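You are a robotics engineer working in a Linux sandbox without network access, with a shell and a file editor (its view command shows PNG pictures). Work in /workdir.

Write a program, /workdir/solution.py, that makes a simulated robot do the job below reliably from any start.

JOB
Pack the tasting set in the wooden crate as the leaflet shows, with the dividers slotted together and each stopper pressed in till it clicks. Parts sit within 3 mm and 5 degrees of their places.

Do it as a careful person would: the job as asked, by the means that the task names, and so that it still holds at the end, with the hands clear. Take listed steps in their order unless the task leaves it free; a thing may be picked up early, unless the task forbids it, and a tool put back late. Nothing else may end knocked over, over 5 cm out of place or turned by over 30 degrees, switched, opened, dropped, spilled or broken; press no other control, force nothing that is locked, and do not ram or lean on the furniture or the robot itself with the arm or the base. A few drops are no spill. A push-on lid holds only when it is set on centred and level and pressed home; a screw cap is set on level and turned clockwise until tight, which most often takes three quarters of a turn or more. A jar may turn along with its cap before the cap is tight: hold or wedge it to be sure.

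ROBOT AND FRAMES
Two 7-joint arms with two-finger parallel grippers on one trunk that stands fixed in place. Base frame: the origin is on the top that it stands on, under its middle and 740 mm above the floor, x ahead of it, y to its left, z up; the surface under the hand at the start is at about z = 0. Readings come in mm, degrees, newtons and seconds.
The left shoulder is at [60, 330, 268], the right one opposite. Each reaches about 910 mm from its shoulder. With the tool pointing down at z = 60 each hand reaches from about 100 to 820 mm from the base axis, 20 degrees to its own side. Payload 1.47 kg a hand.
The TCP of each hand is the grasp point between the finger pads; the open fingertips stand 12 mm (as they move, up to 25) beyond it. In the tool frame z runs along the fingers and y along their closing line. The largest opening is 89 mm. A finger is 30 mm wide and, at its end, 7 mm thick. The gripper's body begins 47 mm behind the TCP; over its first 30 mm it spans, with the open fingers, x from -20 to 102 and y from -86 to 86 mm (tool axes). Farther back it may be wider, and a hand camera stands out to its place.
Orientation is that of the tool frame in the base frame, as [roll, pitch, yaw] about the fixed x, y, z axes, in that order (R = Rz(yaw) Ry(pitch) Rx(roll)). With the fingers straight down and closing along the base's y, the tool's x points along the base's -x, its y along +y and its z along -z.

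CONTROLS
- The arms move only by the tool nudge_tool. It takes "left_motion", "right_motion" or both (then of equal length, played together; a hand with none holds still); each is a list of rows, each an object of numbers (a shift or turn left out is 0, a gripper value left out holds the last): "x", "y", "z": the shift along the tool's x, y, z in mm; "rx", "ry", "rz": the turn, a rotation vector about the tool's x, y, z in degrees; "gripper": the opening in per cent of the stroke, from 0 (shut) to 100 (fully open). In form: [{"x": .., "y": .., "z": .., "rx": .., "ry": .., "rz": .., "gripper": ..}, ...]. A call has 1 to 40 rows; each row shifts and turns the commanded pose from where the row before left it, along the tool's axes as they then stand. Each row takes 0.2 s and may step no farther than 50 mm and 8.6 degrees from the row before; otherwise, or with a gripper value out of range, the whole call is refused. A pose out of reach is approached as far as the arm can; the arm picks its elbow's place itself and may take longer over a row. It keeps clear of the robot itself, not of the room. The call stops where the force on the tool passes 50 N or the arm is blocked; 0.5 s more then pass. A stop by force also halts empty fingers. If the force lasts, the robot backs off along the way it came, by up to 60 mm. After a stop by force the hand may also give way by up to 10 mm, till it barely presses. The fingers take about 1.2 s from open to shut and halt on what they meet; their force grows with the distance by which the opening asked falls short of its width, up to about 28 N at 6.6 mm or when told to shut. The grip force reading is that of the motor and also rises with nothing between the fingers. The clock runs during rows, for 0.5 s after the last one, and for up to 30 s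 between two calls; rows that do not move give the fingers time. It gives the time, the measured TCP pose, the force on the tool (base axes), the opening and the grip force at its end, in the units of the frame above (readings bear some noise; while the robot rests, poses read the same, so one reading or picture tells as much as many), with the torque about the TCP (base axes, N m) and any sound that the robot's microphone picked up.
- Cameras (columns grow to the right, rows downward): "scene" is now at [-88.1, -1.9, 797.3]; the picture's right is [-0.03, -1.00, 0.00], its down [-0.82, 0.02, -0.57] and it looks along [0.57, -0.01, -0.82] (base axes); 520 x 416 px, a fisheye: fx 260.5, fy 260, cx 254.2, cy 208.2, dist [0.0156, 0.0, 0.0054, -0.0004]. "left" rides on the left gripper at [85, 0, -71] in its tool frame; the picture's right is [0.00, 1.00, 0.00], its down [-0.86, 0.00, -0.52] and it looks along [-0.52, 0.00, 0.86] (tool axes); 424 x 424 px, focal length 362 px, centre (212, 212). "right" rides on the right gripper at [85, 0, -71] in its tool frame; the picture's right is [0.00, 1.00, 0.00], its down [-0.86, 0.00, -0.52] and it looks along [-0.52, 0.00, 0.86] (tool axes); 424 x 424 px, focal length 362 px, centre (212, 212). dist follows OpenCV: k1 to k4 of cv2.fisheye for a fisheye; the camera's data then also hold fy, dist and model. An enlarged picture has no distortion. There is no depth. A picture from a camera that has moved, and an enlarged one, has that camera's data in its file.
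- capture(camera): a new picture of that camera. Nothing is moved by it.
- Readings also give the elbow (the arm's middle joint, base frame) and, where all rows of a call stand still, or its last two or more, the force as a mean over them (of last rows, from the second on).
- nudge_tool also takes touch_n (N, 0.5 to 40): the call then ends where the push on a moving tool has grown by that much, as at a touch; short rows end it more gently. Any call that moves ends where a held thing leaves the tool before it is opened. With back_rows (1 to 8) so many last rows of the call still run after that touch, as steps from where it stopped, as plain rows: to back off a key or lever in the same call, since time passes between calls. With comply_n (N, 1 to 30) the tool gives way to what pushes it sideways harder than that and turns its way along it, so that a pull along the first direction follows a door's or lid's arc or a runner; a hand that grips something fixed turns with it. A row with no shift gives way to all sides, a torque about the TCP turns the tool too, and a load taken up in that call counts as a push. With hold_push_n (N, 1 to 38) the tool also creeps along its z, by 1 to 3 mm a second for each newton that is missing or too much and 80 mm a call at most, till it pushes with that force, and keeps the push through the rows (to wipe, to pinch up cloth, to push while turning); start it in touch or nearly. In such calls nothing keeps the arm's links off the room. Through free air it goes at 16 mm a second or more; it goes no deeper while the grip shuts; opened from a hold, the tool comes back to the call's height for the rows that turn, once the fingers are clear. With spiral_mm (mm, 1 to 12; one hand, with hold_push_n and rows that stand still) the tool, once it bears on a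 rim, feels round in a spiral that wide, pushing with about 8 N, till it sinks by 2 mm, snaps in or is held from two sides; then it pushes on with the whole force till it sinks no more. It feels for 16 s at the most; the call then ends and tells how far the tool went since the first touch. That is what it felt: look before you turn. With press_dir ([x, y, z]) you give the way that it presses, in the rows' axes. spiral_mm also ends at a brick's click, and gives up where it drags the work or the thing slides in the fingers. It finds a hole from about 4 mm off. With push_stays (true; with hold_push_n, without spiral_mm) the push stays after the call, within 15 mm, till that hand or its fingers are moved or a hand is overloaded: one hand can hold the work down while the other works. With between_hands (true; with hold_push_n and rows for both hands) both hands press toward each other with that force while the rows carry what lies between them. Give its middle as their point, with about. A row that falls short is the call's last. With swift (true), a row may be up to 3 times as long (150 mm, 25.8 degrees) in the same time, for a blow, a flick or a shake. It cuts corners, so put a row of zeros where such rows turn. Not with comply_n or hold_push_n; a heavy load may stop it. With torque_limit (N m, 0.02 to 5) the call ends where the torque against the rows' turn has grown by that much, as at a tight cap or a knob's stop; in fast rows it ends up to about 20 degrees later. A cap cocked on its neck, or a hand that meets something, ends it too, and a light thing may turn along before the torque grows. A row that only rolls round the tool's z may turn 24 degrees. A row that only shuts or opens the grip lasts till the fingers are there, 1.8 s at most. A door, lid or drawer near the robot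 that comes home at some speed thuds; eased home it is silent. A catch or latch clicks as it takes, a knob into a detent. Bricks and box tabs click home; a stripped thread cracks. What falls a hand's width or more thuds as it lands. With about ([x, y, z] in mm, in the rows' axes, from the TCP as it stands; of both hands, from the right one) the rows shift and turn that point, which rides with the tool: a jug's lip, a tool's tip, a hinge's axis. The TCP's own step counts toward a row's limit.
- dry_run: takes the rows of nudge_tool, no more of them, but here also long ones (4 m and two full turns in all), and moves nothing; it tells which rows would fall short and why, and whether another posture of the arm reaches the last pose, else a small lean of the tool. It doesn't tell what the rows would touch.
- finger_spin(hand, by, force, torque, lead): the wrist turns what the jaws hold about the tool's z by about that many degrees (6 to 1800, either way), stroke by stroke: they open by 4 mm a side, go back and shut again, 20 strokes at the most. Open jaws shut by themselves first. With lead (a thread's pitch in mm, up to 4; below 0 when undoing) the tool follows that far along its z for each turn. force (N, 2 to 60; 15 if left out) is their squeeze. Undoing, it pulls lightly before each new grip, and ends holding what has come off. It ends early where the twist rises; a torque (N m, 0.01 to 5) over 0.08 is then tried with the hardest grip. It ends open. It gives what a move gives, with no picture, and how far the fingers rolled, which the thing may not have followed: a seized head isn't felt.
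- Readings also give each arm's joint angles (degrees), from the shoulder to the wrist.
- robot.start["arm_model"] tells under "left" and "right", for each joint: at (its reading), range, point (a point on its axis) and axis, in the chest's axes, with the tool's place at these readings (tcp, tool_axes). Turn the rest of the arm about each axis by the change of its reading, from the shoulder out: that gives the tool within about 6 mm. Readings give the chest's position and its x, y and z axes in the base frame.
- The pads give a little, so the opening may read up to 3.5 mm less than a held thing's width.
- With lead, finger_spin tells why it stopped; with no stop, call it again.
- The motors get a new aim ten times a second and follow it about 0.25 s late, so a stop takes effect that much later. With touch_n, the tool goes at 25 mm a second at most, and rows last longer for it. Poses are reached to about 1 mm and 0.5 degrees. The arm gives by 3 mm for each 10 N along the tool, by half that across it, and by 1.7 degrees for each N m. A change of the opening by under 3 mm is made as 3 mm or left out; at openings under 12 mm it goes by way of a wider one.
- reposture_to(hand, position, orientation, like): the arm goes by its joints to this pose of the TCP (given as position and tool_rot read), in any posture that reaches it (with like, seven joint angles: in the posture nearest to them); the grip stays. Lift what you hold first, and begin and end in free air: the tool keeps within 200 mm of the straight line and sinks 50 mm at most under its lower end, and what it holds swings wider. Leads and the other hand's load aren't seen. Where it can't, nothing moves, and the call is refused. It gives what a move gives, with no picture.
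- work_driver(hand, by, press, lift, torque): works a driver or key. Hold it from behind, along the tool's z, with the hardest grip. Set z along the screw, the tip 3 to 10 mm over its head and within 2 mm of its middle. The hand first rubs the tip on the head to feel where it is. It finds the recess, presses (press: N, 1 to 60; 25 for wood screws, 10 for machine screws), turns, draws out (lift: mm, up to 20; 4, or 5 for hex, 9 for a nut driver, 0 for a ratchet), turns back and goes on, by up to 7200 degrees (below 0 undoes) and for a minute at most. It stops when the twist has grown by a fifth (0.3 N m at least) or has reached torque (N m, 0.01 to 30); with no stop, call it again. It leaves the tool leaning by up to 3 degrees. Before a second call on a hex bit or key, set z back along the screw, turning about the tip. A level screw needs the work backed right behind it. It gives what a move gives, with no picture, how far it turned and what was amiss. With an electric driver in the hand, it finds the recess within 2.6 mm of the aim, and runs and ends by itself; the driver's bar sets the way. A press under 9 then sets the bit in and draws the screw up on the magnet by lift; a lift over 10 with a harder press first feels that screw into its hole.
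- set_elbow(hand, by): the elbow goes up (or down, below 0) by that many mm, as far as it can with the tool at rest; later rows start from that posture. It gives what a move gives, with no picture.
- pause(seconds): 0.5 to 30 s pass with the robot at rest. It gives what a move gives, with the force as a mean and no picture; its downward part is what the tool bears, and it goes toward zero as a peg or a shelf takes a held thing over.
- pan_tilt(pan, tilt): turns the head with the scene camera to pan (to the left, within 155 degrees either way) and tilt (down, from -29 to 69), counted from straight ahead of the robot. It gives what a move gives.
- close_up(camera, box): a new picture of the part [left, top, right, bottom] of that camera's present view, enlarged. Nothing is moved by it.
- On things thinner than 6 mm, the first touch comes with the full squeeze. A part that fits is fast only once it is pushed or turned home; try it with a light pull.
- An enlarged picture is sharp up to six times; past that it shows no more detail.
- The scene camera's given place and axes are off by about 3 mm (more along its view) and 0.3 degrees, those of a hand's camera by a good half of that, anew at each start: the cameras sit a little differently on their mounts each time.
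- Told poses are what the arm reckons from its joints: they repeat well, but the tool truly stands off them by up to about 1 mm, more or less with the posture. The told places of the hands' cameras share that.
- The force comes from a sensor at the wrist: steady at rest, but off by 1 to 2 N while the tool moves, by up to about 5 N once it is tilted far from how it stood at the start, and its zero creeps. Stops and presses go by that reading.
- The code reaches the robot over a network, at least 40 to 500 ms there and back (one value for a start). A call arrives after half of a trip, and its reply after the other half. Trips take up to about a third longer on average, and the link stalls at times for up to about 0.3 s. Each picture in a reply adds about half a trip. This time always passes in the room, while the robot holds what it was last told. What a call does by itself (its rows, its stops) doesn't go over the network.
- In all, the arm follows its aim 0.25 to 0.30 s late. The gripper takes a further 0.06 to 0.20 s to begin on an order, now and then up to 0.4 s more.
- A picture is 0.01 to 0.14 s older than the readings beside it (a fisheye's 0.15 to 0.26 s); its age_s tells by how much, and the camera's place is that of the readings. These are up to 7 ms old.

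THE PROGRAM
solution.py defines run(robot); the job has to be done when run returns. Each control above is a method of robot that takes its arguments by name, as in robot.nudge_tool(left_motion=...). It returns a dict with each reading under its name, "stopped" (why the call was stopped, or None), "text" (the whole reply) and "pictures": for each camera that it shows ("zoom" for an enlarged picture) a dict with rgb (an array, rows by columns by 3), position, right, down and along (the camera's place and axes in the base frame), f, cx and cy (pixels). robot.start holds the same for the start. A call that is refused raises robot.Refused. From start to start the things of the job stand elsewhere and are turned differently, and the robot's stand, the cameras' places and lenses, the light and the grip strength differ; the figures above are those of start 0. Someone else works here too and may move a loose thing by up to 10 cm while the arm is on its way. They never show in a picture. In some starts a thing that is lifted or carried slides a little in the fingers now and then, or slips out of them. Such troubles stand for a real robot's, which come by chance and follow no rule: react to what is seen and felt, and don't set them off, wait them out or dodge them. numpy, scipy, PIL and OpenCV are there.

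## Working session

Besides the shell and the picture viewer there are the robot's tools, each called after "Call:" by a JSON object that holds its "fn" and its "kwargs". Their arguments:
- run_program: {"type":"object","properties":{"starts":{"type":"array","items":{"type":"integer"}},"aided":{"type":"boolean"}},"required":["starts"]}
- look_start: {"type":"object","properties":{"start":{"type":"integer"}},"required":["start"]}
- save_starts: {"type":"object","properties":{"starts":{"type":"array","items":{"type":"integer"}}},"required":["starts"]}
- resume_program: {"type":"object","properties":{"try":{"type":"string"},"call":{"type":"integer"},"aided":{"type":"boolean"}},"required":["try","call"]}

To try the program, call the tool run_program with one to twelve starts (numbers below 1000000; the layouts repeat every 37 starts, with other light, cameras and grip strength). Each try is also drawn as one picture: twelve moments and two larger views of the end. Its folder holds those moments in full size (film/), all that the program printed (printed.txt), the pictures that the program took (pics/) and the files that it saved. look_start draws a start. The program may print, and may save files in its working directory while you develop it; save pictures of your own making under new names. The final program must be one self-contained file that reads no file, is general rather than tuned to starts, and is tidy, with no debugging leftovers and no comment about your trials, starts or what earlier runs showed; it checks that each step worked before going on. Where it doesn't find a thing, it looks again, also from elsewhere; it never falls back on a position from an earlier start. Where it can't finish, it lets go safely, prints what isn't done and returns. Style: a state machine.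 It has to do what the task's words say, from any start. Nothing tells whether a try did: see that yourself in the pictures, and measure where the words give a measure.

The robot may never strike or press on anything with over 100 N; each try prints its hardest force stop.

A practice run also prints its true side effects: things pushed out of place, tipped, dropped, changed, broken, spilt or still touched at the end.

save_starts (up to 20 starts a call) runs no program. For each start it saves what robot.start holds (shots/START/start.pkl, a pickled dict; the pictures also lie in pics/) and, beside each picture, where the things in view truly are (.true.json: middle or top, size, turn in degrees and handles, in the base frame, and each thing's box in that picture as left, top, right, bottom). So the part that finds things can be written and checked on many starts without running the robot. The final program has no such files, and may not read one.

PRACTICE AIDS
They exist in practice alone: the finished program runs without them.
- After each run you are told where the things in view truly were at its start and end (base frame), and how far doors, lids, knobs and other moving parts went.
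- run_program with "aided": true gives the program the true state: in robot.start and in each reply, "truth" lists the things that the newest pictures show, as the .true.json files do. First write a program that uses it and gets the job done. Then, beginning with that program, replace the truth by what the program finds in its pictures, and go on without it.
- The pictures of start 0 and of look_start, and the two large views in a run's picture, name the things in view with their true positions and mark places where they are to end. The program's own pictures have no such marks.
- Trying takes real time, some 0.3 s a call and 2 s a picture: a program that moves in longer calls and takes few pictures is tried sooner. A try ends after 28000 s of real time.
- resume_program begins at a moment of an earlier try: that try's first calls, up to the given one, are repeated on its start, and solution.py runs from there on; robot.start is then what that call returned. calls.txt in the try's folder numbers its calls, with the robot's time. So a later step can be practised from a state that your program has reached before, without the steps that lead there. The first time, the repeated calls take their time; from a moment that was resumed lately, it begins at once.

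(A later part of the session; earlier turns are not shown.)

```bash
cd /workdir; ls src; wc -l src/*; cp -r src tmp/src_e32 2>/dev/null; cat src/h_plan.py
```

```text
a_geometry.py
b_view.py
c_robot.py
d_fixtures.py
e_solids.py
f_dividers.py
g_world.py
h_plan.py
i_arm.py
j_job.py
   131 src/a_geometry.py
   146 src/b_view.py
   173 src/c_robot.py
   137 src/d_fixtures.py
   334 src/e_solids.py
   202 src/f_dividers.py
   179 src/g_world.py
   372 src/h_plan.py
   183 src/i_arm.py
   860 src/j_job.py
  2717 total


# ---------------------------------------------------------------- planning

BACK_OFF = 70.0         # a thing is looked at, and left, from this far
TRAVEL_HEIGHT = 190.0   # of the tool, with a load that clears all things
LEAN_COST = 12.0        # for each square radian
FLIP_COST = 14.0        # for a posture with the wrist flipped
SLACK = 10.0            # a plan is looked for only if it may save this much
DIVIDER_HANDS, SOLID_HANDS = {"left": 0.0, "right": 16.0}, {"right": 0.0, "left": 8.0}     # what the use of each costs
MEETING = np.array([340.0, 0, 260])     # where one hand passes a divider to the other
GUARDED = balls(np.array([[0, 25, -25], [0, -25, -25]]), 48.0)      # the fingers, as the robot keeps them off its body
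READY = {hand: np.radians([25, -25, 0, 120, 0, 85, 0]) for hand in SIDE}

# Where the pads may hold a solid: the height over its foot, the place on the pad (across, and back from the tip), a cost.
GRIPS = {GLASS: [(55, 0, 7, 0), (44, 0, 10, 0.5), (30, 0, 10, 1)],
         BOTTLE: [(84, 0, 8, 0), (44, 0, 11, 1.5), (37, 0, 11, 2), (16, 0, 11, 3), (84, 8, 6, 9), (84, -8, 6, 9)],
         STOPPER: [(18.5, x, 4, abs(x) / 3) for x in (0, 4, -4, 8, -8)] + [(21, 0, 4, 6), (16.5, 12, 2.5, 7), (16.5, -12, 2.5, 7)]}
MOST_LEVER = {GLASS: 27.0, BOTTLE: 12.0, STOPPER: 12.0}     # held farther beside its middle, it may swing in the fingers


@dataclass
class Grasp:
    thing: object       # as it lies in the tool frame
    width: float
    opening: float      # the gap with which the fingers come and go
    cost: float = 0.0
    lever: float = 0.0  # from the thing's middle to the pads

    @property
    def edgewise(self):
        return isinstance(self.thing, Divider) and self.width > DIVIDER_HEIGHT / 2

    def tool_poses(self, target, reference):
        """Places and turns of the tool with which the held thing is where the target is."""
        if isinstance(self.thing, Divider):
            own = self.thing.pose.R
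        else:
            side = unit(Y - self.thing.axis[1] * self.thing.axis)
            own = np.column_stack([np.cross(side, self.thing.axis), side, self.thing.axis])
        R = target.frames(reference) @ own.T
        return target.p - R @ self.thing.p, R


@lru_cache(None)
def solid_grasps(shape, colour):
    """The ways to hold a solid across its axis, at every angle to the fingers, that its shape allows."""
    grasps, heights = [], np.linspace(-shape.half, shape.half, 96)
    for height, across, depth, cost in GRIPS[shape]:
        height -= shape.half
        tip = tip_reach(2 * shape.radius_at(height))
        for angle in np.radians(np.arange(-135, 136, 15)):
            axis = np.array([math.sin(angle), 0, -math.cos(angle)])
            solid = Solid(shape, colour, np.array([across, 0, tip - depth]) - height * axis, axis)
            x, _, z = solid.along(heights).T
            width = 2 * shape.radius_at(heights[(np.abs(x) < 15) & (z < tip) & (z > tip - 43)]).max()
            hand = hand_balls(width)
            if (solid.distance(hand[:, :3]) - 1.3 * hand[:, 3]).min() > -0.6 and width < 2 * shape.radius_at(height) + 4:
                grasps.append(Grasp(solid, width, 2 * shape.radius + 8, cost + 0.12 * abs(height * axis[0]), abs(height)))
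    return grasps


def divider_grasp(length):
    """At its middle, with the fingertips 21 mm below its top."""
    return Grasp(Divider(length, Pose((tip_reach(DIVIDER_THICKNESS) + DIVIDER_HEIGHT - 21) * Z, FINGERS_DOWN)), DIVIDER_THICKNESS, 22.0)


def grasps_at(divider, tips, closing, forward_way, width, opening):
    """The two grasps of a divider that have the fingertips at a point, and close and point along these lines."""
    tools = [Pose(tips - tip_reach(width) * forward_way, np.column_stack([np.cross(y, forward_way), y, forward_way]))
             for y in (closing, -closing)]
    return [Grasp(divider.moved(tool.inverse()), width, opening) for tool in tools]


def spare_grasps(divider):
    """Ways to hold a fallen divider that leave the middle of its top free: across its width, or by a corner."""
    along, normal, up = divider.pose.R.T
    half, square, plumb, grasps = divider.length / 2, -np.sign(normal[2]) * normal, unit(along[2] * along - Z), []
    for part, aside, end in product((1, 0.5, 0), (52, 66, half - 18, half - 6), (1, -1)):
        z = unit(plumb + part * (square - plumb))
        if (slant := abs(up @ z)) < 0.5:
            width = DIVIDER_HEIGHT * math.sqrt(1 - slant ** 2) + DIVIDER_THICKNESS * slant
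            tips = divider.middle + end * aside * along + (DIVIDER_HEIGHT / 2 * slant - 2) * z
            grasps += [replace(grasp, cost=12 * slant + 0.05 * aside) for grasp in grasps_at(divider, tips, np.cross(z, along), z, width, width + 10)]
    for end, side in product((1, -1), repeat=2):
        z, corner = -unit(end * along + side * up), divider.middle + end * half * along + side * DIVIDER_HEIGHT / 2 * up
        grasps += grasps_at(divider, corner + 22 * z, normal, z, DIVIDER_THICKNESS, 22.0)
    return grasps


@dataclass
class Station:
    """A tool pose at which a thing is taken or left, with the way out of it."""
    target: object
    pose: Pose
    way: np.ndarray
    q: np.ndarray       # the arm's posture, backed off
    cost: float

    @property
    def above(self):
        return self.pose.shifted(BACK_OFF * self.way)


@dataclass
class Plan:
    hand: str
    grasp: Grasp
    pick: Station
    put: Station
    dragged: bool = False
    handed: bool = False    # to the other hand, whose station put then is

    @property
    def cost(self):
        return self.grasp.cost + self.pick.cost + self.put.cost


def carried(balls_, p, R):
    """Where the balls of the tool frame are, for a batch of tool poses."""
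    return balls_[:, :3] @ R.swapaxes(-1, -2) + p[..., None, :], balls_[:, 3]


def limb_balls(hand, q, gap):
    """The balls of a whole arm in one posture."""
    return np.vstack([balls(*arm_balls(hand, q)), balls(*carried(hand_balls(gap), *forward(hand, q)[:2]))])


def hands_for(thing):
    """The hands that may take a thing, also with a flipped wrist near their shoulders: a cost, the hand, and whether it is flipped."""
    plain = [(extra, hand, False) for hand, extra in (DIVIDER_HANDS if isinstance(thing, Divider) else SOLID_HANDS).items()]
    return plain + [(extra + FLIP_COST, hand, True) for extra, hand, _ in plain if dist(thing.p[:2], shoulder(hand)[:2]) < 300]


def balls_apart(some, others):
    return (cdist(some[:, :3], others[:, :3]) - some[:, 3:] - others[:, 3]).min()


class Planner:
    def __init__(self, world, arms):
        self.world, self.arms = world, arms
        self.failed = {hand: [] for hand in SIDE}       # tool poses at which something went wrong

    def arm_room(self, hand, q):
        """The room of an arm in these postures; the robot gives the shoulders a wide berth, the other arm's most of all."""
        (p, R), (x, y, _), arm = forward(hand, q)[:2], shoulder(hand), arm_balls(hand, q)
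        parts = (-y, 120, arm), (-y, 120, carried(hand_balls(STROKE)[::3], p, R)), (y, 64, carried(GUARDED, p, R))
        apart = [(post_distance(x, side, radius, 620, centres) - radii).min(-1) for side, radius, (centres, radii) in parts]
        return np.minimum.reduce([self.world.clearance(*arm), *apart])

    def arm_cost(self, hand, q, short):
        """What postures cost; endless where they fall short, lie at a limit or touch something."""
        margin = np.degrees(joint_margin(q))
        room = self.arm_room(hand, q)
        stretch = (rad(25) - q[..., 3]).clip(0) + (rad(15) - np.abs(q[..., 5])).clip(0)
        cost = 0.3 * (20 - margin).clip(0) + 0.3 * (AMPLE - room) + 20 * stretch + 0.7 * np.abs(q - self.arms.joints(hand)).max(-1)
        return np.where((short < 1) & (margin > 5) & (room > 0), cost, np.inf)

    def station(self, hand, targets, grasp, without, least=1.5, slanted=False, flipped=None):
        """The best station for any of the targets, with at least that much room.

        Its way is upright, or may be slanted with the tool. Unless told otherwise, the wrist stays as it is.
        """
        poses = [grasp.tool_poses(target, self.world.crate.R[:, 1]) for target in targets]
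        p, R = (np.concatenate(part) for part in zip(*poses))
        index = np.repeat(np.arange(len(targets)), len(poses[0][0]))
        opened = hand_balls(grasp.opening)
        keep = R[:, 2, 2] < 0.04
        p, R, index = p[keep], R[keep], index[keep]
        room = self.world.clearance(*carried(np.vstack([opened, finger_balls(grasp.width)]), p, R), without)
        if not (room > least).any():
            return None
        p, R, index, room = (part[room > least] for part in (p, R, index, room))
        q, short = posture(hand, p, R, is_flipped(self.arms.joints(hand)) if flipped is None else flipped)
        lean = np.arccos(-R[:, 2, 2].clip(-1, 1))
        cost = self.arm_cost(hand, q, short) + LEAN_COST * lean ** 2
        cost += 3 * (np.linalg.norm(R - self.arms.tool(hand).R, axis=(1, 2)) > 0.2)
        for pose in self.failed[hand]:
            cost += 20 * (np.linalg.norm(p - pose.p, axis=1) < 25) * (np.linalg.norm(R - pose.R, axis=(1, 2)) < 0.5)
        order = np.argsort(cost + 1.2 * (8 - room).clip(0))[:min(10, np.isfinite(cost).sum())]
        options = [(i, Z, 0.0) for i in order] + [(i, -R[i, :, 2], 2.0) for i in order if slanted and 0.2 < lean[i] < 1.1]
        if not options:
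            return None
        order, way, extra = (np.array(part) for part in zip(*options))
        p, R, room = p[order], R[order], room[order]
        load = balls(grasp.thing.skin()[::3])
        for back in (8, 18, 32, 50, BACK_OFF):
            own = grasp.thing.distance(opened[:, :3] + back * way[:, None] @ R) - opened[:, 3]
            room = np.minimum.reduce([room, self.world.clearance(*carried(opened, p + back * way, R), without), 4 * own.min(1) - 3])
            if back > 30:
                room = np.minimum(room, 4 + self.world.room(*carried(load, p + back * way, R), without).min(1))
        q, short = follow(hand, q[order], p + BACK_OFF * way, R, 2)
        extra = extra + 20 * (follow(hand, q, p + (TRAVEL_HEIGHT - p[:, 2:]).clip(0) * Z, R, 3)[1] > 1)
        cost = np.where((room > least) & (short < 1), cost[order] + extra + 1.2 * (8 - room).clip(0), np.inf)
        i = cost.argmin()
        return Station(targets[index[order[i]]], Pose(p[i], R[i]), way[i], q[i], cost[i]) if cost[i] < 70 else None

    def press_station(self, hand, top):
        """A station at which the shut fingertips are at this point."""
        spot = Solid(STOPPER, "", top - STOPPER.half * Z, Z)
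        tips = Solid(STOPPER, "", (tip_reach(0) + STOPPER.half) * Z, -Z)
        grasp = Grasp(tips, 0.0, 32.0)
        return self.station(hand, [spot], grasp, spot, -20.0) or self.station(hand, [spot], grasp, spot, -20.0, flipped=False)

    def plan(self, hand, flipped, thing, goals, limit):
        """The best way, below a cost limit, to bring a thing to one of the goals, which all have the same tilt."""
        if isinstance(thing, Divider):
            options = [(0.0, divider_grasp(thing.length))]
        else:
            options = [(grasp.cost + LEAN_COST * sum((math.acos(-grasp.thing.axis[2]) - end.tilt) ** 2 for end in (thing, goals[0])),
                        grasp) for grasp in solid_grasps(thing.shape, thing.colour)
                       if grasp.lever * max(math.sin(end.tilt) for end in (thing, goals[0])) < MOST_LEVER[thing.shape]]
        best = None
        for bound, grasp in sorted(options, key=lambda option: option[0]):
            if bound + SLACK > limit:
                break
            pick = self.station(hand, [thing], grasp, thing, slanted=True, flipped=flipped)
            put = pick and grasp.cost + pick.cost < limit and self.station(hand, goals, grasp, thing, flipped=flipped)
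            if put and Plan(hand, grasp, pick, put).cost < limit:
                best = Plan(hand, grasp, pick, put)
                limit = best.cost
        return best

    def best_plan(self, thing, stages):
        """The best plan for any of the stages: sets of goals, each with the cost of what is then left to do."""
        best, least = None, 100.0
        for later, goals in stages:
            for extra, hand, flipped in hands_for(thing):
                plan = self.plan(hand, flipped, thing, goals, least - later - extra)
                if plan:
                    best, least = plan, plan.cost + later + extra
        return best

    def drag_plan(self, solid):
        """The best way to draw a solid along the table, out of a tight place; for that, any grasp will do."""
        world, plans = self.world, []
        shifts = np.concatenate([length * heading(np.radians(np.arange(0, 360, 30))) for length in (50, 90)])
        ways = shifts[:, None] * np.linspace(0.15, 1, 6)[:, None]
        skin = solid.skin() + ways[:, :, None]
        space = np.minimum(world.room(skin, 0.0, solid, 70.0), world.wood_distance(skin)).min(-1)
        free = (space.min(1) > 0) & (world.ground(skin).max((1, 2)) <= world.ground(solid.skin()).max())
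        for (hand, extra), grasp in product(SOLID_HANDS.items(), solid_grasps(solid.shape, solid.colour)):
            grasp = replace(grasp, opening=grasp.width + 8)
            if pick := self.station(hand, [solid], grasp, solid, slanted=True, flipped=False):
                R = np.tile(pick.pose.R, (len(shifts), 1, 1))
                room = world.clearance(*carried(hand_balls(grasp.opening), pick.pose.p + ways, R[:, None]), solid).min(1)
                q, short = follow(hand, np.tile(pick.q, (len(shifts), 1)), pick.above.p + shifts, R, 3)
                cost = np.where(free & (room > 1), extra + self.arm_cost(hand, q, short) - 0.4 * space[:, -1], np.inf)
                i = cost.argmin()
                put = Station(replace(solid, p=solid.p + shifts[i]), pick.pose.shifted(shifts[i]), pick.way, q[i], cost[i])
                plans += [Plan(hand, grasp, pick, put, dragged=True)] * int(cost[i] < np.inf)
        return min(plans, key=lambda plan: plan.cost, default=None)

    def meeting(self, giver, flipped, grasp):
        """Stations in the air at which a held divider is given and taken, with both hands leaning alike and long ways out; or None."""
        hands, grasps = (giver, OTHER[giver]), (grasp, divider_grasp(grasp.thing.length))
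        give, take = (each.thing.pose.inverse() for each in grasps)
        R = about_z(np.radians(np.arange(0, 360, 20))) @ between(unit(give.R[:, 2] + take.R[:, 2]), -Z)
        p, options = MEETING - DIVIDER_HEIGHT / 2 * R[:, :, 2], []
        for tools in ((give, take), (give, flat_pose(0, 0, 0, math.pi) @ take)):
            stations = []
            for hand, tool in zip(hands, tools):
                at, axes = p + R @ tool.p, R @ tool.R
                ways, (q, short) = -2.2 * axes[:, :, 2], posture(hand, at, axes, flipped and hand == giver)
                back, also_short = follow(hand, q, at + BACK_OFF * ways, axes, 4)
                costs = self.arm_cost(hand, q, short) + self.arm_cost(hand, back, also_short)
                stations.append([Station(Divider(grasp.thing.length, Pose(p[i], R[i])), Pose(at[i], axes[i]), ways[i], q[i], cost)
                                 for i, cost in enumerate(costs)])
            for pair in zip(*stations):
                limbs = (limb_balls(hand, station.q, each.opening) for hand, station, each in zip(hands, pair, grasps))
                if (cost := pair[0].cost + pair[1].cost) < np.inf and (room := balls_apart(*limbs)) > 6:
                    options.append((cost - 0.5 * min(room, 30), pair))
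        return min(options, key=lambda option: option[0], default=(0, None))[1]

    def rescue_plan(self, divider, goal):
        """The best way to take a fallen divider anyhow, so that the other hand can take it over and bring it to its goal."""
        plans = []
        for extra, hand, flipped in hands_for(divider):
            if put := self.station(OTHER[hand], [goal], divider_grasp(divider.length), divider, flipped=False):
                plans += [Plan(hand, replace(grasp, cost=grasp.cost + extra), pick, put, handed=True) for grasp in spare_grasps(divider)
                          if (pick := self.station(hand, [divider], grasp, divider, slanted=True, flipped=flipped))]
        plans.sort(key=lambda plan: plan.cost)
        return next((plan for plan in plans if self.meeting(plan.hand, is_flipped(plan.pick.q), plan.grasp)), None)

    def push_plan(self, divider, goal):
        """The best way to push a fallen divider lengthwise with shut fingers, till it can be taken."""
        world, plans = self.world, []
        for end, aside, length, (twist, behind) in product((1, -1), (0, 8, -8), (34, 70), ((90, 20), (0, 11))):
            way = unit(-end * divider.pose.R[:, 0] * [1, 1, 0])
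            tips = divider.middle + end * divider.length / 2 * divider.pose.R[:, 0] - behind * way + aside * np.cross(Z, way)
            tips[2] = max(tips[2] - 6, world.ground(tips[None], False)[0] + 2)
            pushed, shifts = divider.moved(Pose(length * way, np.eye(3))), np.linspace(0.2, 1, 5)[:, None] * (length + 4) * way
            if world.wood_distance(pushed.skin()).min() < min(0, world.wood_distance(divider.skin()).min()) - 1:
                continue
            grasps = grasps_at(divider, tips, about_z(rad(twist)) @ way, -Z, 0.0, 0.0)
            for (extra, hand, flipped), grasp in product(hands_for(divider), grasps):
                pick = self.station(hand, [divider], grasp, divider, flipped=flipped)
                if pick and world.clearance(*carried(hand_balls(0), pick.pose.p + shifts, pick.pose.R), divider).min() > 1:
                    put = Station(pushed, pick.pose.shifted(shifts[-1]), Z, pick.q, extra + 0.2 * length + 0.3 * abs(aside))
                    plans.append(Plan(hand, grasp, pick, put))
        plans.sort(key=lambda plan: plan.cost)
        later = Planner(copy(world), self.arms)
        later.world.dividers = [other for other in world.dividers if other is not divider]
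        return next((plan for plan in plans[:8] if later.rescue_plan(plan.put.target, goal)), None)

    def shift_plan(self, thing, goal):
        """A way to shift a thing that can't be lifted where it lies, if there is one."""
        if isinstance(thing, Solid):
            return self.drag_plan(thing)
        return self.push_plan(thing, goal) if thing.fallen else None

    def resting_goals(self, solid, shun=None):
        """Stages on the table: standing, and lying or a little above that."""
        spots = self.world.spots(solid, 5, shun) if isinstance(solid, Solid) else []
        if not spots:
            return []
        height, rise = solid.shape.stances[1]
        axes = math.cos(rise) * heading(np.radians(np.arange(90, 271, 45))) + math.sin(rise) * Z
        return ([(20, [replace(solid, p=spot + (solid.shape.half + 1) * Z, axis=Z) for spot in spots])]
                + [(42 + drop, [replace(solid, p=spot + (height + drop) * Z, axis=axis) for spot in spots[:3] for axis in axes])
                   for drop in ((1, 6, 11) if solid.shape is STOPPER else (1,))])

    def refuge(self, hand, grasp, pick):
        """A station at which to get rid of a held thing: on a free spot, or else where it was taken."""
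        for _, goals in self.resting_goals(grasp.thing.moved(pick.pose)):
            station = self.station(hand, goals, grasp, None, 0.0)
            if station:
                return station
        return pick

    def viewpoint(self, hand, point, tried, taken):
        """A tool pose from which the hand's camera sees a point closely, from a side that is still missing."""
        yaws = np.radians(np.arange(0, 360, 20))
        R = np.concatenate([tool_down(yaws, rad(dip) - CAMERA_DIP) for dip in (50, 66)])
        sight = R @ [-math.cos(CAMERA_DIP), 0, math.sin(CAMERA_DIP)]
        p = point - 290 * sight - R @ CAMERA_AT
        q, short = posture(hand, p, R)
        line_of_sight = point - np.arange(50, 200, 12)[:, None] * sight[:, None]
        hidden = np.minimum(self.world.room(line_of_sight, 0.0), self.world.wood_distance(line_of_sight)).min(1)
        cost = self.arm_cost(hand, q, short) + np.repeat([0, 2], len(yaws)) + (12 - hidden).clip(0)
        cost[self.world.clearance(*carried(hand_balls(STROKE), p, R)) < 12] = np.inf
        for pose in tried:
            apart = np.abs(wrap(np.tile(yaws, 2) - pose.yaw - math.pi))
            cost += np.where(apart < rad(30), np.inf, 12 * (rad(110) - apart).clip(0) * any(pose is other for other in taken))
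        i = cost.argmin()
        return Pose(p[i], R[i]) if cost[i] < np.inf else None

    def route(self, hand, goal, q_goal, load, floor):
        """Poses that lead to the goal: up, across as low as there is room above the floor, and down."""
        start, q_start = self.arms.tool(hand), self.arms.joints(hand)
        if is_flipped(q_start) != is_flipped(q_goal):
            return None
        for knots in ([q_goal], [READY[hand], q_goal])[:1 if is_flipped(q_goal) else 2]:
            knots.insert(0, written_like(q_start, knots[0]))
            q = np.vstack(knots[:1] + [np.linspace(a, b, 2 + int(np.abs(a - b).max() / rad(4)))[1:] for a, b in zip(knots, knots[1:])])
            p, R = forward(hand, q)[:2]
            part = np.linspace(0, 1, len(q))[:, None]
            p += (1 - part) * (start.p - p[0]) + part * (goal.p - p[-1])
            R[0], R[-1], p[:, 2] = start.R, goal.R, np.linspace(start.p[2], goal.p[2], len(q))
            centres, radii = carried(load, p, R)
            ends = self.world.clearance(centres[[0, -1]], radii).min()
            lowest = (p[:, 2] - (centres[..., 2] - radii).min(1)).max() + floor
            for least, level in product((12, min(ends, 12) - 2), lowest + np.array([0, 20, 45, 75, 110, 150, 200, 260])):
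                across = np.column_stack([p[:, :2], p[:, 2].clip(level)])
                legs = [np.linspace(start.p, across[0], 5)[:-1], across, np.linspace(across[-1], goal.p, 5)[1:]]
                path, at = np.vstack(legs), np.r_[[0] * 4, 0:len(q), [-1] * 4]
                room = self.world.clearance(*carried(load, path, R[at]))
                if room.min() > min(ends, 8) - 2 and room[4:-4].min() > (min(ends, 12) - 2 if level < p[[0, -1], 2].max() else least):
                    postures, short = follow(hand, q[at], path, R[at], 3)
                    if short.max() < 3 and self.arm_room(hand, postures).min() > 0:
                        return [start, *map(Pose, across, R), goal]
        return None
```

```bash
cd /workdir; cat src/i_arm.py
```

```text
# ---------------------------------------------------------------- arms and cameras

class Trouble(Exception):
    """A step didn't go as planned."""


GIVE = 1.2      # N for each mm that the tool is sent into something firm


def as_step(change):
    return dict(zip(("x", "y", "z", "rx", "ry", "rz"), map(float, [*change.p, *np.degrees(rotvec(change.R))])))


def snapped(start, pose):
    """The arm goes by whole steps of 1 mm and half a degree: the nearest to a pose that they lead to."""
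    def whole(change, step):
        return np.where(np.abs(change) > 0.65 * step, np.round(change / step) * step, 0.0)
    return Pose(start.p + whole(pose.p - start.p, 1.0), turn(whole(rotvec(pose.R @ start.R.T), rad(0.5))) @ start.R)


def steps_along(start, poses, mm, degrees=8.0):
    """Rows that lead through the poses, with a rest at each sharp corner."""
    rows, direction = [], None
    for pose in poses:
        shift = pose.p - start.p
        if dist(shift) > 5:
            if direction is not None and unit(shift) @ direction < 0.7:
                rows += [{}, {}]
            direction = unit(shift)
        count = math.ceil(max(dist(shift) / mm, start.angle_to(pose) / rad(degrees)) - 1e-6)
        way = [start.towards(pose, part) for part in np.linspace(0, 1, count + 1)]
        rows += [as_step(a.inverse() @ b) for a, b in zip(way, way[1:])]
        start = pose
    return rows


class Arms:
    def __init__(self, robot):
        self.robot, self.readings = robot, robot.start

    def tool(self, hand):
        return Pose(np.array(self.readings[f"{hand}_position"], float),
                    Rotation.from_euler("xyz", self.readings[f"{hand}_tool_rot"], degrees=True).as_matrix())

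    def joints(self, hand):
        return np.radians(self.readings[f"{hand}_joint angles"])

    def gap(self, hand):
        return self.readings[f"{hand}_finger_gap"]

    def force(self, hand):
        return np.array(self.readings[f"{hand}_wrist_force"], float)

    def play(self, hand, rows, touch=None):
        """Run rows; tells whether a touch ended them."""
        for first in range(0, len(rows), 40):
            self.readings = self.robot.nudge_tool(**{f"{hand}_motion": rows[first:first + 40]}, **({"touch_n": touch} if touch else {}))
            stop = self.readings["stopped"]
            if stop and touch and "as much as was asked" in stop:
                return True
            if stop:
                raise Trouble(stop)
        return False

    def hindrance(self, hand, poses):
        """What would keep the arm from going through the poses, if anything."""
        picks = np.unique(np.r_[0, 1, np.linspace(0, len(poses) - 1, 36).astype(int), len(poses) - 2].clip(0, len(poses) - 1))
        rows = steps_along(self.tool(hand), [poses[i] for i in picks], 4000, 170)
        rows = [row for row in rows if row]
        text = self.robot.dry_run(**{f"{hand}_motion": rows})["text"] if rows else ""
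        return "" if "every row is in reach" in text else text

    def move(self, hand, poses, mm=45.0, touch=None, gap=None):
        start = self.tool(hand)
        rows = steps_along(start, [*poses[:-1], snapped(start, poses[-1])], mm) + [{}]
        if gap is not None:
            rows[0] = dict(rows[0], gripper=100 * gap / STROKE)
        return self.play(hand, rows, touch)

    def reach(self, hand, pose, touch=None):
        """Make up what the tool is short of a pose, and come to rest."""
        for _ in range(2):
            tool = self.tool(hand)
            if not steps_along(tool, [snapped(tool, pose)], 25.0):
                return False
            if self.move(hand, [pose], 25.0, touch):
                return True
        if dist(self.tool(hand).p, pose.p) > 3:
            raise Trouble("the arm falls short")
        return False

    def shift(self, hand, shifts):
        """Shift the tool's aim, which lies beyond the tool while that bears on something."""
        R = self.tool(hand).R
        self.play(hand, [as_step(Pose(shift @ R, np.eye(3))) for shift in shifts] + [{}])

    def grip(self, hand, gap):
        self.play(hand, [{"gripper": 100 * gap / STROKE}, {}, {}])

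    def rest(self):
        self.readings = self.robot.pause(seconds=0.5)

    def raise_elbow(self, hand, q):
        """Bring the elbow back up, if it has sagged from where it is in that posture."""
        sag = forward(hand, q)[2][3, 2] - self.readings[f"{hand}_elbow"][2]
        if sag > 15:
            self.readings = self.robot.set_elbow(hand=hand, by=float(sag))

    def reposture(self, hand, q):
        """Go to a posture by the joints; tells whether the robot found a way."""
        p, R = forward(hand, q)[:2]
        try:
            self.readings = self.robot.reposture_to(hand=hand, position=p.tolist(), like=np.degrees(q).tolist(),
                                                    orientation=Rotation.from_matrix(R).as_euler("xyz", degrees=True).tolist())
        except self.robot.Refused:
            return False
        return is_flipped(self.joints(hand)) == is_flipped(q)


@dataclass
class Shot:
    """A picture, and how the arms stood."""
    camera: str
    picture: dict
    joints: dict
    tools: dict
    gaps: dict


class Eyes:
    def __init__(self, robot, arms):
        self.robot, self.arms = robot, arms
        self.plain = dict(robot.start["pictures"])       # each camera's last picture that was not enlarged
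        self.casts = {camera: np.zeros(2) for camera in self.plain}
        self.mounts = {hand: arms.tool(hand).inverse() @ View(self.plain[hand]).pose for hand in SIDE}
        self.head = None
        self.correction = None                           # of the scene camera's pose, as the head now stands

    def turn_head(self, pan, tilt):
        if self.head != (pan, tilt):
            self.head, self.correction = (pan, tilt), None
            self.arms.readings = self.robot.pan_tilt(pan=pan, tilt=tilt)
            self.arms.rest()
            self.shoot("scene")

    def shoot(self, camera, at=None, half=0.0):
        """Take a picture; with a point, an enlarged one that reaches about that far around it."""
        if at is None:
            picture = self.plain[camera] = self.robot.capture(camera=camera)["pictures"][camera]
        else:
            plain = View(self.plain[camera])
            if camera in SIDE:
                plain.pose = self.arms.tool(camera) @ self.mounts[camera]
            size = np.array(plain.free.shape[::-1], float)
            reach = min(half * plain.f / dist(at, plain.pose.p), size.min() / 2)
            centre = plain.project(at).clip(reach, size - reach)
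            picture = self.robot.close_up(camera=camera, box=[*map(float, centre - reach), *map(float, centre + reach)])["pictures"]["zoom"]
        return Shot(camera, picture, *({hand: read(hand) for hand in SIDE} for read in (self.arms.joints, self.arms.tool, self.arms.gap)))

    def develop(self, shot):
        view = View(shot.picture, self.casts[shot.camera])
        if shot.camera in SIDE:
            view.pose = shot.tools[shot.camera] @ self.mounts[shot.camera]
        elif self.correction:
            view.pose = self.correction @ view.pose
        hide_robot(view, shot.joints, shot.tools, shot.gaps, shot.camera)
        return view

    def look(self, camera, at=None, half=0.0):
        return self.develop(self.shoot(camera, at, half))

    def calibrate(self, shots):
        """Learn a camera's colour cast and, for a hand with open fingers, its true place; gives the views."""
        camera = shots[0].camera
        self.casts[camera] = np.median([colour_cast(shot.picture["rgb"]) for shot in shots], axis=0)
        if camera in SIDE:
            views = [View(shot.picture, self.casts[camera]) for shot in shots]
            for view in views:
                view.pose = self.mounts[camera]
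            self.mounts[camera] = self.mounts[camera].shifted(calibrate_mount(views)[0])
        return [self.develop(shot) for shot in shots]
```

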